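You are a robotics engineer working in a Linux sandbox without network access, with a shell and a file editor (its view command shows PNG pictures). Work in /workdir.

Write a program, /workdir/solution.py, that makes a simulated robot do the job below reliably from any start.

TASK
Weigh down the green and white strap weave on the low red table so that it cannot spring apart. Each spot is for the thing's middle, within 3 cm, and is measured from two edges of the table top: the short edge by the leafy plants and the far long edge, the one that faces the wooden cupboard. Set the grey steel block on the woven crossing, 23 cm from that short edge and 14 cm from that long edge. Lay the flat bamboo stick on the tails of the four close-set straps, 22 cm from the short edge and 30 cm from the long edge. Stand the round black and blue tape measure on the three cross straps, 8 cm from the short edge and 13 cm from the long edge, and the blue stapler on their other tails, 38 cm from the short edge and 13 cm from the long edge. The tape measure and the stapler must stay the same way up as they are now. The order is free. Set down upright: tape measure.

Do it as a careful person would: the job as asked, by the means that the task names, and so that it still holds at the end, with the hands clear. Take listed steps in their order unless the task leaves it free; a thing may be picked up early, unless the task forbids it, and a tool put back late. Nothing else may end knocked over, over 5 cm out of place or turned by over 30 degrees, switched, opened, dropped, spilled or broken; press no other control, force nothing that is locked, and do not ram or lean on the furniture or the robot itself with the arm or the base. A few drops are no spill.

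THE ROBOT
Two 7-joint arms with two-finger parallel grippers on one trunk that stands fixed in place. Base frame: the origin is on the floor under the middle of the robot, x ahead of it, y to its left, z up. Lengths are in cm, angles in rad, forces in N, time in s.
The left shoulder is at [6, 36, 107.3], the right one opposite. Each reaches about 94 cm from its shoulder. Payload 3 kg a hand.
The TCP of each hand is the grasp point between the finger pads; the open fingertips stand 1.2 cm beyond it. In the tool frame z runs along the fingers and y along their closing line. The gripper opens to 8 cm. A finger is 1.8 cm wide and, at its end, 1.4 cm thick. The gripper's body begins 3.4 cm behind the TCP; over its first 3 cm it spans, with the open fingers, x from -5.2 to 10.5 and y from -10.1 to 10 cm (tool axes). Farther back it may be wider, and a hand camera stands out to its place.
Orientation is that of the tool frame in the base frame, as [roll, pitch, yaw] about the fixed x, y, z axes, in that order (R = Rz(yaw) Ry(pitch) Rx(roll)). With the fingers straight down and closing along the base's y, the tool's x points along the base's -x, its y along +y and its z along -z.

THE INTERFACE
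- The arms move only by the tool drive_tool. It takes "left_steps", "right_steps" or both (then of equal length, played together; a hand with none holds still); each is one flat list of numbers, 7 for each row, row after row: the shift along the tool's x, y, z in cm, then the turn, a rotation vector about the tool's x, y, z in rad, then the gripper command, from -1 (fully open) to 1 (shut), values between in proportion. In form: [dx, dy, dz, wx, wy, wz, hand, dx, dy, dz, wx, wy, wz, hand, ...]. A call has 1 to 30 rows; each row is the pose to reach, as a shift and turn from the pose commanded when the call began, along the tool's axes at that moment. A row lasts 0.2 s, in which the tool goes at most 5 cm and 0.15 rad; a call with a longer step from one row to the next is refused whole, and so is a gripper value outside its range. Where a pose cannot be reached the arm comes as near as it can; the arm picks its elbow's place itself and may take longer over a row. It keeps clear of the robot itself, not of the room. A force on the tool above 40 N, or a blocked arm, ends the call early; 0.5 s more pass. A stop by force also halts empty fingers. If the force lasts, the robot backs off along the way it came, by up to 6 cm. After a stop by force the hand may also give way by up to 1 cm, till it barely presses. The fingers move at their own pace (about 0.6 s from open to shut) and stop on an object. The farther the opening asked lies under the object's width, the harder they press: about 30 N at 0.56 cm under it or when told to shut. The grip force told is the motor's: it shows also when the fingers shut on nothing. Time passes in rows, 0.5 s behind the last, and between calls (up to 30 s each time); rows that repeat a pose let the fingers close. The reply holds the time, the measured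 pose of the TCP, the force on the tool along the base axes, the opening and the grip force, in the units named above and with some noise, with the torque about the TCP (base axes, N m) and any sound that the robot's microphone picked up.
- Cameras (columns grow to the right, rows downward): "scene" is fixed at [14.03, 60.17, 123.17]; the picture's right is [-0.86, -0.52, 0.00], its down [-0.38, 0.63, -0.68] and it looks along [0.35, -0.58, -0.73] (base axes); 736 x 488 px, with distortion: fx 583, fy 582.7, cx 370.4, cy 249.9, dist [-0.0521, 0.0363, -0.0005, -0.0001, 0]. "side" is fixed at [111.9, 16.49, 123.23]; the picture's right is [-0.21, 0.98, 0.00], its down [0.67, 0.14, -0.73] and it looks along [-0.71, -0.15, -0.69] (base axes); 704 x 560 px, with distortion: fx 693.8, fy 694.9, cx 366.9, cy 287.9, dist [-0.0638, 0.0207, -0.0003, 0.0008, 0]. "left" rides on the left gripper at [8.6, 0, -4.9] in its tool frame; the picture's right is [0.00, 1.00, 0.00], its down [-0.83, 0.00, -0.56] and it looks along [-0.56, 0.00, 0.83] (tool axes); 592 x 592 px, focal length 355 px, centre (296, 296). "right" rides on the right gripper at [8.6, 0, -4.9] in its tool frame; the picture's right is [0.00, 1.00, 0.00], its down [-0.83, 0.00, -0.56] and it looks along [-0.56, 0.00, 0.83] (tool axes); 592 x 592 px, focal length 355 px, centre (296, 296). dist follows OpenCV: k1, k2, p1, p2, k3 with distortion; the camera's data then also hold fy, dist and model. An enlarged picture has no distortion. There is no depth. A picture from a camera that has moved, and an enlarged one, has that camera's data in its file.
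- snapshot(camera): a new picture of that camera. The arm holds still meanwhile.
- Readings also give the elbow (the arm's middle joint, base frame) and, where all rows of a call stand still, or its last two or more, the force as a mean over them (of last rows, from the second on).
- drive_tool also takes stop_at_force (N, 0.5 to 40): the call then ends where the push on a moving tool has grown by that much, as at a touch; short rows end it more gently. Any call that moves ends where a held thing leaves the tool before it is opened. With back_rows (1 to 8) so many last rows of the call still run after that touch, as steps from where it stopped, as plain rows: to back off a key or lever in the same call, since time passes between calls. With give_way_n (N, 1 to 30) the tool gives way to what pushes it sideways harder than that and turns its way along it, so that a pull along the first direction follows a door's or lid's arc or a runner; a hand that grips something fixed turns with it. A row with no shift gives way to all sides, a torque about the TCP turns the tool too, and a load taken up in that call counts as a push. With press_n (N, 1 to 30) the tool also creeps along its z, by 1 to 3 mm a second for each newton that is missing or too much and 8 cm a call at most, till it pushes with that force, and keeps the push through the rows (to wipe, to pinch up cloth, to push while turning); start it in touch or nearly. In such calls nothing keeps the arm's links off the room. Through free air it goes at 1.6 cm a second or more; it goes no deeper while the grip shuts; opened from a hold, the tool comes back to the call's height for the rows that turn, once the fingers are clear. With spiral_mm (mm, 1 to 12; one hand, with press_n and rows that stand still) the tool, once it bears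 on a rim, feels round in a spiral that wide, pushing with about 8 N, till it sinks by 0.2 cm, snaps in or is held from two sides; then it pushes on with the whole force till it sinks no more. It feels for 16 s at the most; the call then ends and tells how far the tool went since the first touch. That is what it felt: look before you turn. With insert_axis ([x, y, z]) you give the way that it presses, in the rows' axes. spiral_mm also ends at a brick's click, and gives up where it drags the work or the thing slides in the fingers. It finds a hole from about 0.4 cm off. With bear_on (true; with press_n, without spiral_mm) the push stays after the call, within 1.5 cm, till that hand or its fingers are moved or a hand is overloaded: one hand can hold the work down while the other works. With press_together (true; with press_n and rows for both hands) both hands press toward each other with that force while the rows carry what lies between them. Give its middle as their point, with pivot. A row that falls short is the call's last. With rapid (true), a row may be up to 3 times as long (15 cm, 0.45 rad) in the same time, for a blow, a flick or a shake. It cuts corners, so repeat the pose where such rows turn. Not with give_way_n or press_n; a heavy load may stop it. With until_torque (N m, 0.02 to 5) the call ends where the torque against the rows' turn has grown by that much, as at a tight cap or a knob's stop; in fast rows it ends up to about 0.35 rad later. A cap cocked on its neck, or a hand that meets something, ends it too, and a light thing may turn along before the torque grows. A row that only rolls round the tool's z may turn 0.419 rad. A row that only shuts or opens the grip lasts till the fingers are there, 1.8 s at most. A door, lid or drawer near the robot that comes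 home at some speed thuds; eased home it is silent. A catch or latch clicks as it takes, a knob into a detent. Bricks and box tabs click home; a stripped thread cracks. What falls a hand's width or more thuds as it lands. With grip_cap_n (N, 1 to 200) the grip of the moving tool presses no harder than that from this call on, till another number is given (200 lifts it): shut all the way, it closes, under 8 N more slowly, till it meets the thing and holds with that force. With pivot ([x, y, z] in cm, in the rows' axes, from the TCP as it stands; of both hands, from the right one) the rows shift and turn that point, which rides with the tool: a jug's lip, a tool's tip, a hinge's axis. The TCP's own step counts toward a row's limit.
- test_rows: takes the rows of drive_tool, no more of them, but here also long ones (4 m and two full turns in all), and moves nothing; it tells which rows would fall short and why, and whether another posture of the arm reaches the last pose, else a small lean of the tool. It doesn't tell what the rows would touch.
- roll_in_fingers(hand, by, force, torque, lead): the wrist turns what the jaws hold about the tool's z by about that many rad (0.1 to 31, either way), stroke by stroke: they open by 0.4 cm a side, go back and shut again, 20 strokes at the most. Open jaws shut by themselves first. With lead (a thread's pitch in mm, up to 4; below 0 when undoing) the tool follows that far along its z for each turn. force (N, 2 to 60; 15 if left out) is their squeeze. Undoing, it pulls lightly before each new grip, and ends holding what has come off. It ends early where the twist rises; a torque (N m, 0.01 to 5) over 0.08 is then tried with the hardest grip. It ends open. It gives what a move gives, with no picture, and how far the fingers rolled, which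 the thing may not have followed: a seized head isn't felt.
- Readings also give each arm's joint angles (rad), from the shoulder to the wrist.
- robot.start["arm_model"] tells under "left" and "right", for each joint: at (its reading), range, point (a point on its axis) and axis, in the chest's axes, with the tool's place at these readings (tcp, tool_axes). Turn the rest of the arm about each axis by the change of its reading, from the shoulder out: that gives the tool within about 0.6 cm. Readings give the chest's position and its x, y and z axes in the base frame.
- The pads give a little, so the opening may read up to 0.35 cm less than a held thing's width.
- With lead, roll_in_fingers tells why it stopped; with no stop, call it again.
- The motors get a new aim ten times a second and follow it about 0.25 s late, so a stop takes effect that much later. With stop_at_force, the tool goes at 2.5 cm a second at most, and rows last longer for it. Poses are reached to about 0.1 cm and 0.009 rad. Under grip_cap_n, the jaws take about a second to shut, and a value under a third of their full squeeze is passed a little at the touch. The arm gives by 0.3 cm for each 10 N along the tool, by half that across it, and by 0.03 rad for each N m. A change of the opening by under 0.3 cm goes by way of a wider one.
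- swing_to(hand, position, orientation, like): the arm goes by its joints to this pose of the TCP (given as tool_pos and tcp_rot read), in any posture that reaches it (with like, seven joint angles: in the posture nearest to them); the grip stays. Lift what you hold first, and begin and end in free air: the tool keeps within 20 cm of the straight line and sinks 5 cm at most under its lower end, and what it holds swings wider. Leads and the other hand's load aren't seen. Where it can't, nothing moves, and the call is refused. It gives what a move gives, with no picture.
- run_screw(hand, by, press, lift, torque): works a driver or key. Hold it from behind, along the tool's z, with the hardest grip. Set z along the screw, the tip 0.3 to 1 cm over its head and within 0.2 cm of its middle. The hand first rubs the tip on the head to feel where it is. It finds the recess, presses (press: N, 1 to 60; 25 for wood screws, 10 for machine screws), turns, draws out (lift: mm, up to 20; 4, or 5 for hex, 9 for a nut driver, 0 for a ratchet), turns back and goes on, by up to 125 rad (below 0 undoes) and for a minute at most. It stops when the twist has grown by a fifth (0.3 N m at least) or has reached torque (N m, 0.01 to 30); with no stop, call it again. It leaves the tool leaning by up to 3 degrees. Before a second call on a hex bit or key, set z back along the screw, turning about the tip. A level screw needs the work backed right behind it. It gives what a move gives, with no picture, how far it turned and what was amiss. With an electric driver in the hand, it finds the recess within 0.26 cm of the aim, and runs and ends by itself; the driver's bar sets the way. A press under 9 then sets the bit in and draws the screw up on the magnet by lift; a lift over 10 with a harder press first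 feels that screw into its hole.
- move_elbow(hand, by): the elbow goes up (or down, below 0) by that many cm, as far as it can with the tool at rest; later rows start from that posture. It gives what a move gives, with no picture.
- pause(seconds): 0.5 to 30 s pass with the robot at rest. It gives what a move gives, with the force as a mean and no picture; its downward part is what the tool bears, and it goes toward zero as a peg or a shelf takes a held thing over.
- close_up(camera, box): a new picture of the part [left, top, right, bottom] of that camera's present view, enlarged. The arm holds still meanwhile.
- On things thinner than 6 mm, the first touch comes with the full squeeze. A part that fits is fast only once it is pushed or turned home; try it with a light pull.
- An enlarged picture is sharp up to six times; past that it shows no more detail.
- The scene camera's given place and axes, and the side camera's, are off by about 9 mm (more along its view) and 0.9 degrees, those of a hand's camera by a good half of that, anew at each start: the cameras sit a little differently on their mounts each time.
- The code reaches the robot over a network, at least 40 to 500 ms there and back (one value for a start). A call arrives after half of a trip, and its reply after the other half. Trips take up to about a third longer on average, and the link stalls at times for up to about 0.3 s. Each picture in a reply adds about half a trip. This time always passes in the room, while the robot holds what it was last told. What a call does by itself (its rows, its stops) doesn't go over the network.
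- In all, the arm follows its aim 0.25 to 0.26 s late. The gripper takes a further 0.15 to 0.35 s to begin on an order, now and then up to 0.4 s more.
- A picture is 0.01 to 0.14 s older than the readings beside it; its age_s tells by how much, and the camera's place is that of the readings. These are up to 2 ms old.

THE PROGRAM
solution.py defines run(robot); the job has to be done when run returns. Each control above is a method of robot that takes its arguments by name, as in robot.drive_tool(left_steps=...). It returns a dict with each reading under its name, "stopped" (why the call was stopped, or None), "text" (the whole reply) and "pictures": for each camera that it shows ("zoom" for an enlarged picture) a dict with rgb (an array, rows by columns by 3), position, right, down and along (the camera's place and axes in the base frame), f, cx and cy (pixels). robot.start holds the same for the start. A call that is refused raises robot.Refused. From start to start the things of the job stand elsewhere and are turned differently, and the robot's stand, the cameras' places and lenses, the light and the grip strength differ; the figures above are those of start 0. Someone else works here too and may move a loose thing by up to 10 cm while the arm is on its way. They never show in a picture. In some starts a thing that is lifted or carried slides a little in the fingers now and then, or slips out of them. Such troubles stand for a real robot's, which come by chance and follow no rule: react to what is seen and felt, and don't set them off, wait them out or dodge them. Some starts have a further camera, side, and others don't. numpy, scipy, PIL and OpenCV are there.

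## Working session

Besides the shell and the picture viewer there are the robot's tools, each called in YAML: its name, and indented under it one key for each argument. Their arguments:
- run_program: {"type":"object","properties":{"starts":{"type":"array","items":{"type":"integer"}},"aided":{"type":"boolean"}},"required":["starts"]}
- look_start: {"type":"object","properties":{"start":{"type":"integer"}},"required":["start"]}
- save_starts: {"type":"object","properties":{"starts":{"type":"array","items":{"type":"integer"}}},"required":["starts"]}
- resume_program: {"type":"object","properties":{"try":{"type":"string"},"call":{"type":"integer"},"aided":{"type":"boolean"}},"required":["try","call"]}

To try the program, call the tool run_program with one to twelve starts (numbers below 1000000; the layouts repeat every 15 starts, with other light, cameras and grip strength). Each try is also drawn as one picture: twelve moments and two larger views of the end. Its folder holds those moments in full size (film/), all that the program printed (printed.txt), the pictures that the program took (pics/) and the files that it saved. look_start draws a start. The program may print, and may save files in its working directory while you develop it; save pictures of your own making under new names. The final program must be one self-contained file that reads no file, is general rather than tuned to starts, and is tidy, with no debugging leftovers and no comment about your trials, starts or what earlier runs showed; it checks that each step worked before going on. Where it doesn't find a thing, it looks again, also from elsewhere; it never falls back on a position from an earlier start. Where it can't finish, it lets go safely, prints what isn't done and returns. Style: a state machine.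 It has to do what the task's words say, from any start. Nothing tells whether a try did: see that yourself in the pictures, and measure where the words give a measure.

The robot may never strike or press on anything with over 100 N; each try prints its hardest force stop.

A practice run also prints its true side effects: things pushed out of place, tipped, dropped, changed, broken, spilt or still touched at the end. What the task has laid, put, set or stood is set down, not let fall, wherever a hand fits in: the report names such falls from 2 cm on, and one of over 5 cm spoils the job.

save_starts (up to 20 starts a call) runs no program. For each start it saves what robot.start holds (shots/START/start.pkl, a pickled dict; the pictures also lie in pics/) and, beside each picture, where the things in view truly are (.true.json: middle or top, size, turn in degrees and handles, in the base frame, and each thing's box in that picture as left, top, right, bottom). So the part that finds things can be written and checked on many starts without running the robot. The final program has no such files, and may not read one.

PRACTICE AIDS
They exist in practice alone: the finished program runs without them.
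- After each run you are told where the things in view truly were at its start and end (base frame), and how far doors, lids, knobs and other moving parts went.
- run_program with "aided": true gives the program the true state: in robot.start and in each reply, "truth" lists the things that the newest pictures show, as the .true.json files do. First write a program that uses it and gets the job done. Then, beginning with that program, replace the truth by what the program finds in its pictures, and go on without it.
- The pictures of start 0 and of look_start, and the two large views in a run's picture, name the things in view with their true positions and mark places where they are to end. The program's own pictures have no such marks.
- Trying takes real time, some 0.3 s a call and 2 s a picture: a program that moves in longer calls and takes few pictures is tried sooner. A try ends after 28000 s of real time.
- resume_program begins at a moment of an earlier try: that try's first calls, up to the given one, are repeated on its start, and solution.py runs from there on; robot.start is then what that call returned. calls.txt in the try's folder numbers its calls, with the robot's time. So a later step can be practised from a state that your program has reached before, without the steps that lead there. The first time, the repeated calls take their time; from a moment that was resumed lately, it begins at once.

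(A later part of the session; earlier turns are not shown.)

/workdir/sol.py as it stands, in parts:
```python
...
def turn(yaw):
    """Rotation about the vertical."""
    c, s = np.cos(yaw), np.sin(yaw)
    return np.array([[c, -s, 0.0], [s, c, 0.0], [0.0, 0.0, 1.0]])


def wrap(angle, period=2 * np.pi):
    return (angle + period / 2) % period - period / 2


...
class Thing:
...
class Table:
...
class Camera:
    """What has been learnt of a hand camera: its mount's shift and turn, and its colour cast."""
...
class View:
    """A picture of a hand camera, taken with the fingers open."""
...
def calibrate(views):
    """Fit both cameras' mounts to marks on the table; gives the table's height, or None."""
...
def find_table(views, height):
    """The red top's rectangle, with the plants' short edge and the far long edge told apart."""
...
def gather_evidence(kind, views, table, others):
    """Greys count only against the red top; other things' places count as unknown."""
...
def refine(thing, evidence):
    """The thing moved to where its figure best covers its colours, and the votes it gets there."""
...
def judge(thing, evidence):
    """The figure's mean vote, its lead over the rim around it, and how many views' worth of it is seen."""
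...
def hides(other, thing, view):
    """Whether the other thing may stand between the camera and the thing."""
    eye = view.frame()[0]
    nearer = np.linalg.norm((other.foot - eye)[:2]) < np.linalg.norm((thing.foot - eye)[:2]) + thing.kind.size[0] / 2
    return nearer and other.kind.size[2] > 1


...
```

View /workdir/runs/006_start0/film.png

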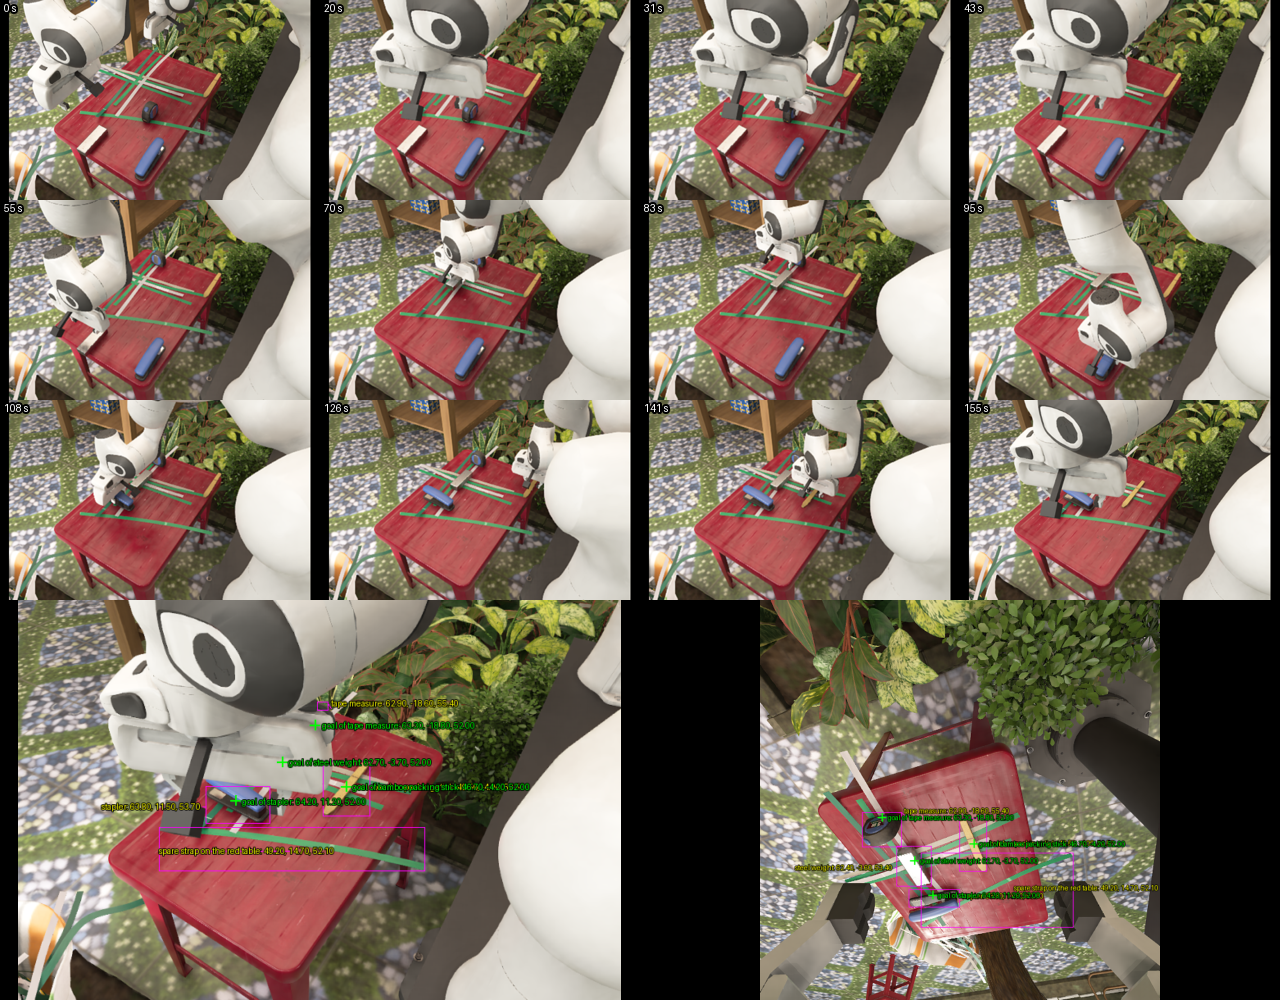

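run_program:
  starts: [1,2,3,4,5,6]
  aided: true

```text
start 1: the program ran to its end; ended at 287 s after 155 calls; force stops 0; side effects: none; picture: runs/007_start1/film.png
truly, at the start (base frame, cm): steel weight middle [47.9, 8.2, 53.3], turned 90.0 degrees; red table top top [55.0, -5.0, 52.0], turned 88.0 degrees; bamboo packing stick middle [44.0, -28.0, 52.4], turned 90.0 degrees; tape measure middle [53.1, 3.6, 55.4], turned 90.0 degrees; stapler middle [38.8, 15.8, 53.6], turned 90.0 degrees; far cross strap on the red table middle [61.8, -18.8, 52.2]; first long strap on the red table middle [62.6, -16.9, 52.1]; second long strap on the red table middle [58.7, -15.8, 52.1]; middle cross strap on the red table middle [64.8, -15.7, 52.1]; spare strap on the red table middle [49.5, 4.7, 52.1]; stapler arm middle [38.8, 16.0, 56.1], turned to -0.0 degrees (shut 0.0, open 9.0); third long strap on the red table middle [64.2, -13.3, 52.6]; fourth long strap on the red table middle [61.1, -11.5, 52.1]; near cross strap on the red table middle [68.0, -12.9, 52.3]; low table middle [55.0, -5.0, 26.0], turned 88.0 degrees
truly, at the end (base frame, cm): steel weight middle [62.0, -13.4, 53.4], turned 89.0 degrees; red table top top [55.0, -5.0, 52.0], turned 88.0 degrees; bamboo packing stick middle [46.3, -14.2, 52.5], turned 88.0 degrees; tape measure middle [62.8, -28.6, 55.4], turned -1.0 degrees; stapler middle [63.9, 1.4, 53.7], turned 179.0 degrees
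truly, parts that move: stapler arm turns from 0 (shut) to 9 (open) degrees: -0 at the start, -0 to -0 on the way, -0 at the end
Things are not where they were before taking the tape measure; looking again.
Things are not where they were before taking the steel block; looking again.
Done: the tape measure is 0.1 cm from its spot.
Done: the steel block is 0.3 cm from its spot.
Done: the stapler is 0.1 cm from its spot.
Done: the bamboo stick is 0.1 cm from its spot.

start 2: the program ran to its end; ended at 241 s after 116 calls; force stops 0; side effects: none; picture: runs/007_start2/film.png
truly, at the start (base frame, cm): steel weight middle [57.8, 11.0, 53.3], turned 90.0 degrees; red table top top [60.0, 0.0, 52.0], turned 88.0 degrees; bamboo packing stick middle [40.2, -22.0, 52.4], turned 90.0 degrees; tape measure middle [45.7, 3.7, 55.4], turned 90.0 degrees; stapler middle [52.3, 11.5, 53.7], turned 90.0 degrees; stapler arm middle [52.3, 11.7, 56.2], turned to -0.0 degrees (shut 0.0, open 9.0); spare strap on the red table middle [54.5, 9.7, 52.1]; far cross strap on the red table middle [66.8, -13.8, 52.2]; first long strap on the red table middle [67.6, -11.9, 52.1]; second long strap on the red table middle [63.7, -10.8, 52.1]; middle cross strap on the red table middle [69.8, -10.7, 52.1]; third long strap on the red table middle [69.2, -8.3, 52.6]; fourth long strap on the red table middle [66.1, -6.5, 52.1]; near cross strap on the red table middle [73.0, -7.9, 52.3]; low table middle [60.0, 0.0, 26.0], turned 88.0 degrees
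truly, at the end (base frame, cm): steel weight middle [67.5, -8.7, 53.4], turned 88.0 degrees; red table top top [60.0, 0.0, 52.0], turned 88.0 degrees; bamboo packing stick middle [51.5, -8.7, 52.4], turned 88.0 degrees; tape measure middle [67.7, -23.6, 55.4], turned -2.0 degrees; stapler middle [69.2, 6.3, 53.7], turned 179.0 degrees
truly, parts that move: stapler arm turns from 0 (shut) to 9 (open) degrees: -0 at the start, -0 to 0.1 on the way, -0 at the end
Done: the tape measure is 0.2 cm from its spot.
Done: the steel block is 0.1 cm from its spot.
Done: the stapler is 0.2 cm from its spot.
Done: the bamboo stick is 0.4 cm from its spot.

start 3: the program ran to its end; ended at 450 s after 290 calls; force stops 0; side effects: none; picture: runs/007_start3/film.png
truly, at the start (base frame, cm): steel weight middle [49.8, 25.6, 53.2], turned 90.0 degrees; red table top top [50.0, 0.0, 52.0], turned 88.0 degrees; bamboo packing stick middle [31.1, -9.0, 52.4], turned 90.0 degrees; tape measure middle [47.1, 13.0, 55.4], turned 90.0 degrees; stapler middle [35.3, 17.9, 53.6], turned 90.0 degrees; far cross strap on the red table middle [56.8, -13.8, 52.2]; first long strap on the red table middle [57.6, -11.9, 52.1]; middle cross strap on the red table middle [59.8, -10.7, 52.1]; second long strap on the red table middle [53.7, -10.8, 52.1]; third long strap on the red table middle [59.2, -8.3, 52.6]; near cross strap on the red table middle [63.0, -7.9, 52.3]; fourth long strap on the red table middle [56.1, -6.5, 52.1]; stapler arm middle [35.3, 18.1, 56.1], turned to -0.0 degrees (shut 0.0, open 9.0); spare strap on the red table middle [44.5, 9.7, 52.1]; low table middle [50.0, 0.0, 26.0], turned 88.0 degrees
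truly, at the end (base frame, cm): steel weight middle [57.3, -8.8, 53.4], turned 88.0 degrees; red table top top [50.0, 0.0, 52.0], turned 88.0 degrees; bamboo packing stick middle [31.1, -9.0, 52.4], turned 90.0 degrees; tape measure middle [58.0, -23.7, 55.4], turned -2.0 degrees; stapler middle [35.3, 17.9, 53.6], turned 90.0 degrees; stapler arm middle [35.3, 18.1, 56.1], turned to -0.0 degrees (shut 0.0, open 9.0)
truly, parts that move: stapler arm turns from 0 (shut) to 9 (open) degrees: -0 at the start, -0 to -0 on the way, -0 at the end
Things are not where they were before taking the stapler; looking again.
Things are not where they were before taking the stapler; looking again.
Things are not where they were before taking the stapler; looking again.
Things are not where they were before taking the stapler; looking again.
Things are not where they were before taking the stapler; looking again.
Things are not where they were before taking the stapler; looking again.
Things are not where they were before taking the stapler; looking again.
Things are not where they were before taking the stapler; looking again.
Things are not where they were before taking the stapler; looking again.
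Things are not where they were before taking the stapler; looking again.
Things are not where they were before taking the stapler; looking again.
Things are not where they were before taking the stapler; looking again.
Things are not where they were before taking the stapler; looking again.
Things are not where they were before taking the stapler; looking again.
Things are not where they were before taking the stapler; looking again.
Things are not where they were before taking the stapler; looking again.
Things are not where they were before taking the stapler; looking again.
Things are not where they were before taking the stapler; looking again.
Things are not where they were before taking the stapler; looking again.
Things are not where they were before taking the stapler; looking again.
Things are not where they were before taking the stapler; looking again.
Things are not where they were before taking the stapler; looking again.
Done: the tape measure is 0.1 cm from its spot.
Done: the steel block is 0.1 cm from its spot.
Not done: the stapler is 26.2 cm from its spot.
Not done: the bamboo stick is 10.2 cm from its spot.

start 4: the program ran to its end; ended at 515 s after 308 calls; force stops 0; side effects: none; picture: runs/007_start4/film.png
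truly, at the start (base frame, cm): steel weight middle [54.7, 21.5, 53.2], turned 90.0 degrees; red table top top [55.0, -5.0, 52.0], turned 88.0 degrees; bamboo packing stick middle [35.6, -12.8, 52.4], turned 90.0 degrees; tape measure middle [46.9, 3.7, 55.4], turned 90.0 degrees; stapler middle [56.3, 6.3, 53.7], turned 90.0 degrees; stapler arm middle [56.3, 6.5, 56.2], turned to -0.0 degrees (shut 0.0, open 9.0); second long strap on the red table middle [58.7, -15.8, 52.1]; far cross strap on the red table middle [61.8, -18.8, 52.2]; spare strap on the red table middle [49.5, 4.7, 52.1]; first long strap on the red table middle [62.6, -16.9, 52.1]; fourth long strap on the red table middle [61.1, -11.5, 52.1]; middle cross strap on the red table middle [64.8, -15.7, 52.1]; third long strap on the red table middle [64.2, -13.3, 52.6]; near cross strap on the red table middle [68.0, -12.9, 52.3]; low table middle [55.0, -5.0, 26.0], turned 88.0 degrees
truly, at the end (base frame, cm): steel weight middle [49.4, 13.9, 53.2], turned 88.0 degrees; red table top top [55.0, -5.0, 52.0], turned 88.0 degrees; bamboo packing stick middle [46.5, -13.9, 52.5], turned 89.0 degrees; tape measure middle [63.2, -28.5, 55.4], turned -3.0 degrees; stapler middle [64.1, 1.3, 53.7], turned 178.0 degrees
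truly, parts that move: stapler arm turns from 0 (shut) to 9 (open) degrees: -0 at the start, -0 to -0 on the way, -0 at the end
Things are not where they were before taking the steel block; looking again.
Things are not where they were before taking the steel block; looking again.
Things are not where they were before taking the steel block; looking again.
Things are not where they were before taking the steel block; looking again.
Things are not where they were before taking the steel block; looking again.
Things are not where they were before taking the steel block; looking again.
Things are not where they were before taking the steel block; looking again.
Things are not where they were before taking the steel block; looking again.
Things are not where they were before taking the steel block; looking again.
Things are not where they were before taking the steel block; looking again.
Things are not where they were before taking the steel block; looking again.
Things are not where they were before taking the steel block; looking again.
Things are not where they were before taking the steel block; looking again.
Things are not where they were before taking the steel block; looking again.
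Things are not where they were before taking the steel block; looking again.
Things are not where they were before taking the steel block; looking again.
Things are not where they were before taking the steel block; looking again.
Things are not where they were before taking the steel block; looking again.
Things are not where they were before taking the steel block; looking again.
Things are not where they were before taking the steel block; looking again.
Done: the tape measure is 0.3 cm from its spot.
Not done: the steel block is 30.3 cm from its spot.
Done: the stapler is 0.3 cm from its spot.
Done: the bamboo stick is 0.1 cm from its spot.

start 5: the program ran to its end; ended at 511 s after 305 calls; force stops 0; side effects: none; picture: runs/007_start5/film.png
truly, at the start (base frame, cm): steel weight middle [49.6, 14.0, 53.2], turned 90.0 degrees; red table top top [55.0, -5.0, 52.0], turned 88.0 degrees; bamboo packing stick middle [36.8, -22.6, 52.4], turned 91.0 degrees; tape measure middle [53.4, 1.2, 55.4], turned 90.0 degrees; stapler middle [44.3, 20.9, 53.6], turned 90.0 degrees; far cross strap on the red table middle [61.8, -18.8, 52.2]; second long strap on the red table middle [58.7, -15.8, 52.1]; stapler arm middle [44.3, 21.1, 56.1], turned to -0.0 degrees (shut 0.0, open 9.0); first long strap on the red table middle [62.6, -16.9, 52.1]; spare strap on the red table middle [49.5, 4.7, 52.1]; middle cross strap on the red table middle [64.8, -15.7, 52.1]; third long strap on the red table middle [64.2, -13.3, 52.6]; fourth long strap on the red table middle [61.1, -11.5, 52.1]; near cross strap on the red table middle [68.0, -12.9, 52.3]; low table middle [55.0, -5.0, 26.0], turned 88.0 degrees
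truly, at the end (base frame, cm): steel weight middle [49.6, 14.0, 53.2], turned 90.0 degrees; red table top top [55.0, -5.0, 52.0], turned 88.0 degrees; bamboo packing stick middle [36.8, -22.6, 52.4], turned 91.0 degrees; tape measure middle [63.1, -28.6, 55.4], turned -3.0 degrees; stapler middle [63.9, 1.5, 53.7], turned 179.0 degrees
truly, parts that move: stapler arm turns from 0 (shut) to 9 (open) degrees: -0 at the start, -0 to -0 on the way, -0 at the end
Things are not where they were before taking the steel block; looking again.
Things are not where they were before taking the steel block; looking again.
Things are not where they were before taking the steel block; looking again.
Things are not where they were before taking the steel block; looking again.
Things are not where they were before taking the steel block; looking again.
Things are not where they were before taking the steel block; looking again.
Things are not where they were before taking the steel block; looking again.
Things are not where they were before taking the steel block; looking again.
Things are not where they were before taking the steel block; looking again.
Things are not where they were before taking the steel block; looking again.
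Things are not where they were before taking the steel block; looking again.
Things are not where they were before taking the steel block; looking again.
Things are not where they were before taking the steel block; looking again.
Things are not where they were before taking the steel block; looking again.
Things are not where they were before taking the steel block; looking again.
Things are not where they were before taking the steel block; looking again.
Things are not where they were before taking the steel block; looking again.
Things are not where they were before taking the steel block; looking again.
Things are not where they were before taking the steel block; looking again.
Things are not where they were before taking the steel block; looking again.
Things are not where they were before taking the steel block; looking again.
Things are not where they were before taking the steel block; looking again.
Done: the tape measure is 0.1 cm from its spot.
Not done: the steel block is 30.4 cm from its spot.
Done: the stapler is 0.2 cm from its spot.
Not done: the bamboo stick is 12.8 cm from its spot.

start 6: the program ran to its end; ended at 204 s after 109 calls; force stops 0; side effects: none; picture: runs/007_start6/film.png
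truly, at the start (base frame, cm): steel weight middle [57.1, 15.8, 53.3], turned 90.0 degrees; red table top top [55.0, 0.0, 52.0], turned 88.0 degrees; bamboo packing stick middle [56.3, -22.4, 52.3], turned 90.0 degrees; tape measure middle [45.8, -0.3, 55.3], turned 90.0 degrees; stapler middle [50.6, 14.0, 53.6], turned 90.0 degrees; stapler arm middle [50.6, 14.2, 56.2], turned to -0.0 degrees (shut 0.0, open 9.0); spare strap on the red table middle [49.5, 9.7, 52.1]; far cross strap on the red table middle [61.8, -13.8, 52.2]; second long strap on the red table middle [58.7, -10.8, 52.1]; first long strap on the red table middle [62.6, -11.9, 52.1]; middle cross strap on the red table middle [64.8, -10.7, 52.1]; third long strap on the red table middle [64.2, -8.3, 52.6]; fourth long strap on the red table middle [61.1, -6.5, 52.1]; low table middle [55.0, 0.0, 26.0], turned 88.0 degrees; near cross strap on the red table middle [68.0, -7.9, 52.3]
truly, at the end (base frame, cm): steel weight middle [62.7, -8.7, 53.4], turned 88.0 degrees; red table top top [55.0, 0.0, 52.0], turned 88.0 degrees; bamboo packing stick middle [46.5, -8.9, 52.5], turned 88.0 degrees; tape measure middle [63.0, -23.8, 55.4], turned 177.0 degrees; stapler middle [64.1, 6.3, 53.7], turned 178.0 degrees
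truly, parts that move: stapler arm turns from 0 (shut) to 9 (open) degrees: -0 at the start, -0 to -0 on the way, -0 at the end
Done: the tape measure is 0.1 cm from its spot.
Done: the steel block is 0.1 cm from its spot.
Done: the stapler is 0.1 cm from its spot.
Done: the bamboo stick is 0.3 cm from its spot.
```

```bash
nproc
```

```text
2
```

```bash
cd /workdir && for s in 1 3 4 5; do echo "--- $s"; grep -n -B9 -m2 "PRINT Things" runs/007_start$s/log.txt | grep -E "LOG|snapshot|PRINT" | cut -c1-150; grep -A7 -m1 "PRINT Things" runs/007_start$s/log.txt | cut -c1-150; done
```

```text
--- 1
22-11 snapshot right
23-12 snapshot left
24:PRINT Things are not where they were before taking the tape measure; looking again.
215-110 snapshot right
216-111 snapshot left
217:PRINT Things are not where they were before taking the steel block; looking again.
PRINT Things are not where they were before taking the tape measure; looking again.
   LOG ('tape measure', ([52.8,  3.5]), (0.58), (1.07), (1.0))
   move tape measure right Grip(along=np.float64(0.0), height=4.2, twist=0.0) [53.06  3.56 51.89] -> [ 62.9 -28.6  51.9] yaw 359 cost 1.36
== recover cpu=13.1
13 drive_tool r n=1 p=[53.09, 3.44, 62.9] F=[0.4, 0.4, 0.5] gap=8.0 gf=0.1 T=[0.0, -0.02, -0.02] t=26.0   
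14 drive_tool r n=4 p=[52.99, 3.47, 66.96] F=[-0.4, -0.4, -0.6] gap=8.0 gf=0.2 T=[-0.02, 0.04, 0.02] t=27.4   
== find cpu=13.1
15 drive_tool l n=12 p=[52.78, 19.04, 85.85] F=[0.5, -0.2, -0.3] gap=7.99 gf=0.0 r n=12 p=[52.69, -28.93, 85.97] F=[0.4, -0.4, -0.2] gap=8.0 gf=0.2 t=
--- 3
96-52 snapshot right
97-53 snapshot left
98:PRINT Things are not where they were before taking the stapler; looking again.
129-63 snapshot right
130-64 snapshot left
131:PRINT Things are not where they were before taking the stapler; looking again.
PRINT Things are not where they were before taking the stapler; looking again.
   LOG ('stapler', ([35.1, 18. ]), (0.94), (1.76), (1.0))
   LOG ('gone?', 'stapler', ([0.93, 0.57]))
   LOG ('gone?', 'tape measure', ([0.57]))
   LOG ('gone?', 'steel block', ([0.99]))
   LOG ('gone?', 'bamboo stick', ([-1.]))
   move stapler right Grip(along=np.float64(0.5), height=4.1, twist=0.0) [35.29 17.93 52.05] -> [58.8  6.3 52. ] yaw 358 cost 0.66
== recover cpu=15.1
--- 4
166-92 snapshot right
167-93 snapshot left
168:PRINT Things are not where they were before taking the steel block; looking again.
195-103 snapshot right
196-104 snapshot left
197:PRINT Things are not where they were before taking the steel block; looking again.
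PRINT Things are not where they were before taking the steel block; looking again.
   LOG ('steel block', ([49.4, 14. ]), (0.89), (1.74), (1.0))
   LOG ('gone?', 'stapler', ([-1.]))
   move steel block right Grip(along=np.float64(0.8000000000000003), height=1.7, twist=0.0) [49.42 13.95 52.03] -> [ 62.5 -13.4  52. ] yaw 88 cost 2.3
== recover cpu=17.6
94 drive_tool r n=1 p=[49.73, 15.28, 62.84] F=[0.3, 0.6, 0.0] gap=7.99 gf=0.1 T=[0.0, -0.03, 0.0] t=167.7   
95 drive_tool r n=4 p=[49.6, 15.23, 66.88] F=[-0.3, -0.3, 0.5] gap=7.99 gf=0.1 T=[0.01, 0.02, 0.02] t=169.3   
== find cpu=17.6
--- 5
95-52 snapshot right
96-53 snapshot left
97:PRINT Things are not where they were before taking the steel block; looking again.
123-63 snapshot right
124-64 snapshot left
125:PRINT Things are not where they were before taking the steel block; looking again.
PRINT Things are not where they were before taking the steel block; looking again.
   LOG ('steel block', ([49.7, 14. ]), (0.91), (1.6), (1.0))
   LOG ('gone?', 'stapler', ([-1.]))
   move steel block right Grip(along=np.float64(0.8000000000000003), height=1.7, twist=0.0) [49.57 13.98 51.93] -> [ 62.5 -13.6  51.9] yaw 89 cost 1.6
== recover cpu=14.6
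54 drive_tool r n=1 p=[49.63, 14.78, 62.47] F=[0.6, 0.4, 0.2] gap=7.99 gf=0.1 T=[-0.04, 0.03, 0.02] t=99.3   
55 drive_tool r n=4 p=[49.7, 14.84, 66.51] F=[0.7, 0.0, -0.1] gap=7.99 gf=0.1 T=[0.03, 0.03, -0.01] t=100.8   
== find cpu=14.6
```

```bash
cd /workdir && ls runs/007_start3/pics | head -50 | tr '\n' ' '; cat mont.py; cat data.py
```

```text
000_left.json 000_left.png 000_right.json 000_right.png 000_scene.json 000_scene.png 000_side.json 000_side.png 002_left.json 002_left.png 003_right.json 003_right.png 006_left.json 006_left.png 007_right.json 007_right.png 013_right.json 013_right.png 014_left.json 014_left.png 033_right.json 033_right.png 040_left.json 040_left.png 041_right.json 041_right.png 058_left.json 058_left.png 065_right.json 065_right.png 066_left.json 066_left.png 071_left.json 071_left.png 072_right.json 072_right.png 078_right.json 078_right.png 079_left.json 079_left.png 084_left.json 084_left.png 085_right.json 085_right.png 091_right.json 091_right.png 092_left.json 092_left.png 097_left.json 097_left.png import cv2,sys,numpy as np
def mont(ims,out,cols=3,w=None,h=None):
    w=w or max(i.shape[1] for i in ims); h=h or max(i.shape[0] for i in ims)
    o=[]
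    for i in ims:
        s=min(w/i.shape[1],h/i.shape[0]); 
        if s<1: i=cv2.resize(i,None,fx=s,fy=s,interpolation=cv2.INTER_AREA)
        c=np.zeros((h,w,3),np.uint8); c[:i.shape[0],:i.shape[1]]=i[:h,:w]; o.append(c)
    while len(o)%cols: o.append(o[0]*0)
    cv2.imwrite(out,np.vstack([np.hstack(o[i:i+cols]) for i in range(0,len(o),cols)]))
if __name__=='__main__':
    mont([cv2.imread(f) for f in sys.argv[4:]],sys.argv[1],int(sys.argv[2]),int(sys.argv[3]) or None,int(sys.argv[3]) or None)
import pickle,glob,numpy as np,os
def load(S,f,n=6):
    sh=pickle.load(open(f,'rb')); cams={h:S.Camera() for h in S.HANDS}
    views=[S.View(cams[c],r['pictures'][c]) for c,r,_ in sh]
    T={}
    for c,r,_ in sh: T.update({t['name']:t for t in r['truth']})
    cf=f+'.cal'
    if not os.path.exists(cf): h=S.calibrate(views[:n]); pickle.dump((h,{k:c.mount for k,c in cams.items()}),open(cf,'wb'))
    h,m=pickle.load(open(cf,'rb'))
    for k in m: cams[k].mount=m[k]
    return views,h,T
FILES=sorted(glob.glob('runs/005_*/shots.pkl'))
```

```bash
cd /workdir && python3 mont.py my/a.png 3 500 runs/007_start3/pics/065_right.png runs/007_start3/pics/066_left.png runs/007_start1/pics/013_right.png $(ls runs/007_start5/pics/*_right.png | sed -n 8p) $(ls runs/007_start5/pics/*_left.png | sed -n 8p) $(ls runs/007_start5/pics/*_left.png | sed -n 7p); ls runs/007_start5/pics/*.png | head -20 | xargs -n1 basename | tr '\n' ' '
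```

```text
000_left.png 000_right.png 000_scene.png 000_side.png 002_left.png 003_right.png 006_left.png 007_right.png 013_right.png 014_left.png 031_right.png 039_left.png 040_right.png 058_left.png 065_right.png 066_left.png 072_left.png 073_right.png 079_right.png 080_left.png 
```

View /workdir/my/a.png

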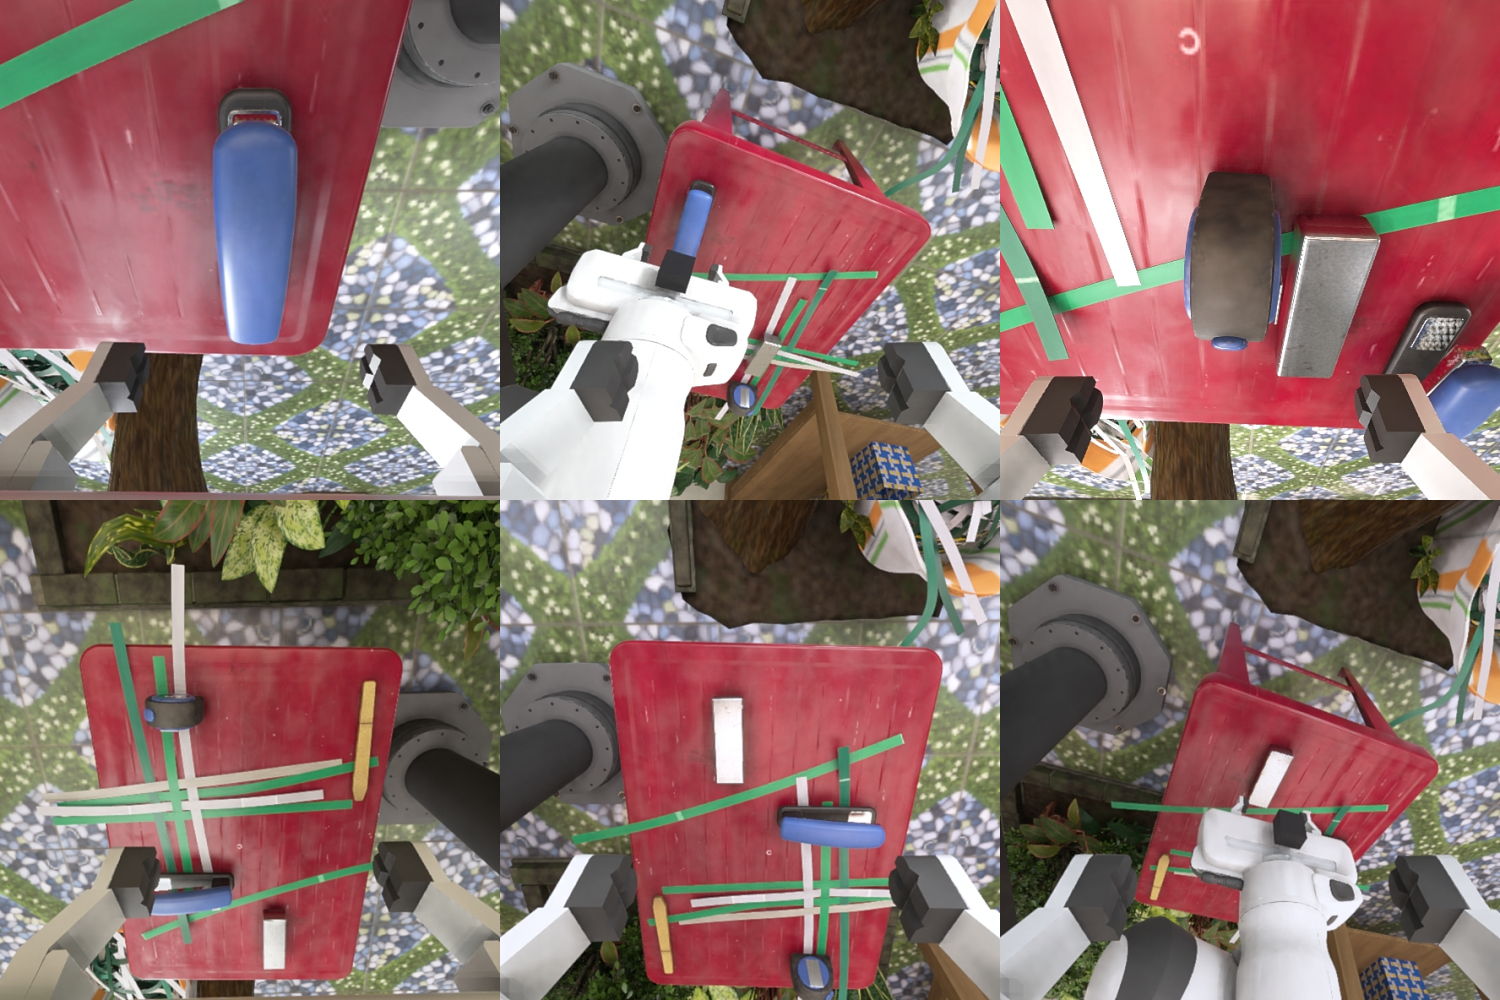

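```bash
cd /workdir && cat > an.py <<'E'
import re,sys,glob,numpy as np
def an(d):
    st=None; out=[]; off=None; held=None; n=0; prints={}
    for l in open(d+'/log.txt'):
        if l.startswith('=='): st=l.split()[1]; continue
        if l.startswith('PRINT'):
            if not l.startswith('PRINT Done'): prints[l[6:].strip()]=prints.get(l[6:].strip(),0)+1
            continue
        if l.startswith('   move'): held=l.split()[1]; held={'steel':'block','bamboo':'stick','stapler':'stap'}.get(held,held); off=None
        if l.startswith('   '): continue
        ch=re.findall(r'<([a-z ]+) \(([^)]*)\) y(\S+) t(\S+) ([^>]*)>',l)
        p=re.search(r'p=\[([^\]]*)\]',l); p=np.array(eval(p.group(1))) if p else None
        for name,c,y,t,_ in ch:
            c=np.array(eval(c)); name=name.strip()
            if name==held and st in('carry','set_down') and p is not None:
                o=(np.linalg.norm((c-p)[:2]),(c-p)[2])
                if off is None: off=o
                if (np.abs(np.subtract(o,off)).max()>.3 and 'gf=0.' not in l) or float(t)>3: out.append(f"{l.split()[0]} {st} {name} off {np.round(off,1)}->{np.round(o,1)} tilt {t}"); off=o
            else: out.append(f"{l.split()[0]} {st} {name} {c} y{y} t{t}")
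    print(d,'; '.join(out),prints or '')
for a in sys.argv[1:]:
    for d in sorted(glob.glob(a)): an(d)
E
python3 an.py 'runs/006*' 'runs/007*'; grep -h "route" runs/007*/log.txt | sed -E 's/.*route \[ *[-0-9.]+ +[-0-9.]+ +([0-9.]+) *\].*/\1/' | tr '\n' ' '
```

```text
runs/006_start0 16 grasp spare strap [49.2 14.7 52.1] yNone tNone 
runs/007_start1 94 grasp block [47.6  8.2 53.3] y90.0 t0; 94 grasp spare strap [49.4  4.4 52.1] yNone tNone {'Things are not where they were before taking the tape measure; looking again.': 1, 'Things are not where they were before taking the steel block; looking again.': 1}
runs/007_start2 22 set_down second long [ 63.4 -10.8  52.1] yNone tNone; 22 set_down fourth long [65.8 -6.5 52.1] yNone tNone; 22 set_down first long [ 67.3 -11.9  52.1] yNone tNone; 22 set_down third long [68.9 -8.3 52.4] yNone tNone; 22 set_down middle cros [ 69.5 -10.6  52.1] yNone tNone; 22 set_down near cross [72.7 -7.8 52.3] yNone tNone; 37 grasp stap [52.4 11.5 53.7] y90.0 t2; 58 grasp tape [45.4  3.6 55.4] y92.0 t1 
runs/007_start3  {'Things are not where they were before taking the stapler; looking again.': 22, 'Not done: the stapler is 26.2 cm from its spot.': 1, 'Not done: the bamboo stick is 10.2 cm from its spot.': 1}
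runs/007_start4 36 grasp stap [56.6  6.4 53.7] y90.0 t0 {'Things are not where they were before taking the steel block; looking again.': 20, 'Not done: the steel block is 30.3 cm from its spot.': 1}
runs/007_start5  {'Things are not where they were before taking the steel block; looking again.': 22, 'Not done: the steel block is 30.4 cm from its spot.': 1, 'Not done: the bamboo stick is 12.8 cm from its spot.': 1}
runs/007_start6  
59.1 60.1 56.2 56.6 56.6 56.3 59.1 59.2 56.7 59.1 59.2 56.7 59.2 59.1 56.3 56.7 59.1 59. 60.2 61.3 59.2 56.3 59.2 
```

```bash
cd /workdir && cat > data2.py <<'E'
import pickle,glob,numpy as np,os
N={'tape measure':'TAPE','stapler':'STAPLER','steel weight':'BLOCK','bamboo packing stick':'STICK'}
def load(S,d,maxn=40):
    sh=pickle.load(open(d+'/shots.pkl','rb'))[:maxn]; cams={h:S.Camera() for h in S.HANDS}
    views=[S.View(cams[c],r['pictures'][c]) for c,r,_ in sh]
    cf=d+'/cal.pkl'
    if not os.path.exists(cf):
        h=S.calibrate(views[:6]); tb=S.find_table(views[2:6],h)
        pickle.dump((h,{k:c.mount for k,c in cams.items()},tb.corner,tb.axes,tb.size),open(cf,'wb'))
    h,m,*t=pickle.load(open(cf,'rb'))
    for k in m: cams[k].mount=m[k]
    tb=S.Table(*t); T={}; out=[]
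    for (c,r,n),v in zip(sh,views):
        T=dict(T); T.update({t['name']:t for t in r.get('truth') or [] if t['name'] in N})
        out.append((n,c,v,{getattr(S,N[k]):S.Thing(getattr(S,N[k]),np.array([*t['centre'][:2],h]),np.radians(t['yaw'])) for k,t in T.items()}))
    return tb,out
E
cat > t_close.py <<'E'
import sys,glob,numpy as np,sol as S,data2
from dataclasses import replace
R={}
for d in [x for a in sys.argv[1:] for x in sorted(glob.glob(a))]:
    tb,sh=data2.load(S,d,26)
    for n,c,v,T in sh:
        if v.told_position[2]>tb.height+22 or n is None: continue
        tcp=v.told_position+v.told_axes.T@np.array([0,8.6*.83-4.9*.56,8.6*.56+4.9*.83])
        k=min(T,key=lambda k:np.linalg.norm((T[k].foot-tcp)[:2])); t=T[k]
        others=[o for o in T.values() if o is not t and S.hides(o,t,v)]
        ev=S.gather_evidence(k,[v],tb,others)
        f,_=max((S.refine(replace(t,yaw=t.yaw+fl),ev) for fl in(0,np.pi)),key=lambda x:x[1])
        e=(f.foot-t.foot)@S.turn(t.yaw)
        R.setdefault(k.name,[]).append((*S.judge(f,ev),e[0],e[1],np.degrees(S.wrap(f.yaw-t.yaw,np.pi)),d[5:]+':'+str(n)))
for k,r in R.items():
    a=np.array([x[:6] for x in r]); print(k,len(r),'min fill/lead/seen',a[:,:3].min(0).round(2),'max err',np.abs(a[:,3:]).max(0).round(2),'rms',np.sqrt((a[:,3:]**2).mean(0)).round(2))
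    for i in dict.fromkeys([a[:,0].argmin(),a[:,1].argmin(),np.abs(a[:,4]).argmax(),np.abs(a[:,5]).argmax()]): print('    ',r[i][6],a[i].round(2))
E
time python3 t_close.py 'runs/006*' 'runs/007*'
```

```text
tape measure 17 min fill/lead/seen [0.59 1.09 0.99] max err [0.26 0.22 3.59] rms [0.1  0.1  1.62]
     007_start1:11 [0.59 1.09 0.99 0.   0.22 2.28]
     007_start5:11 [0.81 1.32 1.   0.09 0.17 3.59]
steel block 17 min fill/lead/seen [0.85 1.19 0.83] max err [0.13 0.13 1.32] rms [0.06 0.07 0.4 ]
     007_start4:103 [ 0.85  1.71  1.    0.07  0.05 -0.33]
     007_start6:44 [ 0.94  1.19  1.   -0.03  0.09 -0.69]
     007_start5:52 [ 0.91  1.6   1.   -0.02 -0.13 -0.13]
     007_start6:30 [ 0.95  1.63  0.99  0.13 -0.    1.32]
stapler 18 min fill/lead/seen [0.94 1.76 0.99] max err [0.21 0.17 1.59] rms [0.08 0.09 0.61]
     007_start3:74 [0.94 1.76 1.   0.04 0.03 0.2 ]
     007_start3:63 [0.95 1.78 0.99 0.03 0.17 1.2 ]
     007_start3:52 [0.94 1.76 0.99 0.07 0.16 1.59]
bamboo stick 10 min fill/lead/seen [0.8  1.78 0.72] max err [0.88 0.06 0.6 ] rms [0.28 0.03 0.38]
     007_start6:85 [ 0.8   1.78  0.99 -0.1  -0.   -0.41]
     006_start0:70 [ 0.99  1.94  1.    0.02 -0.06 -0.08]
     007_start4:67 [ 1.11  2.04  0.74 -0.03 -0.01 -0.6 ]
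real	1m18.326s
user	1m19.981s
sys	0m4.125s
```

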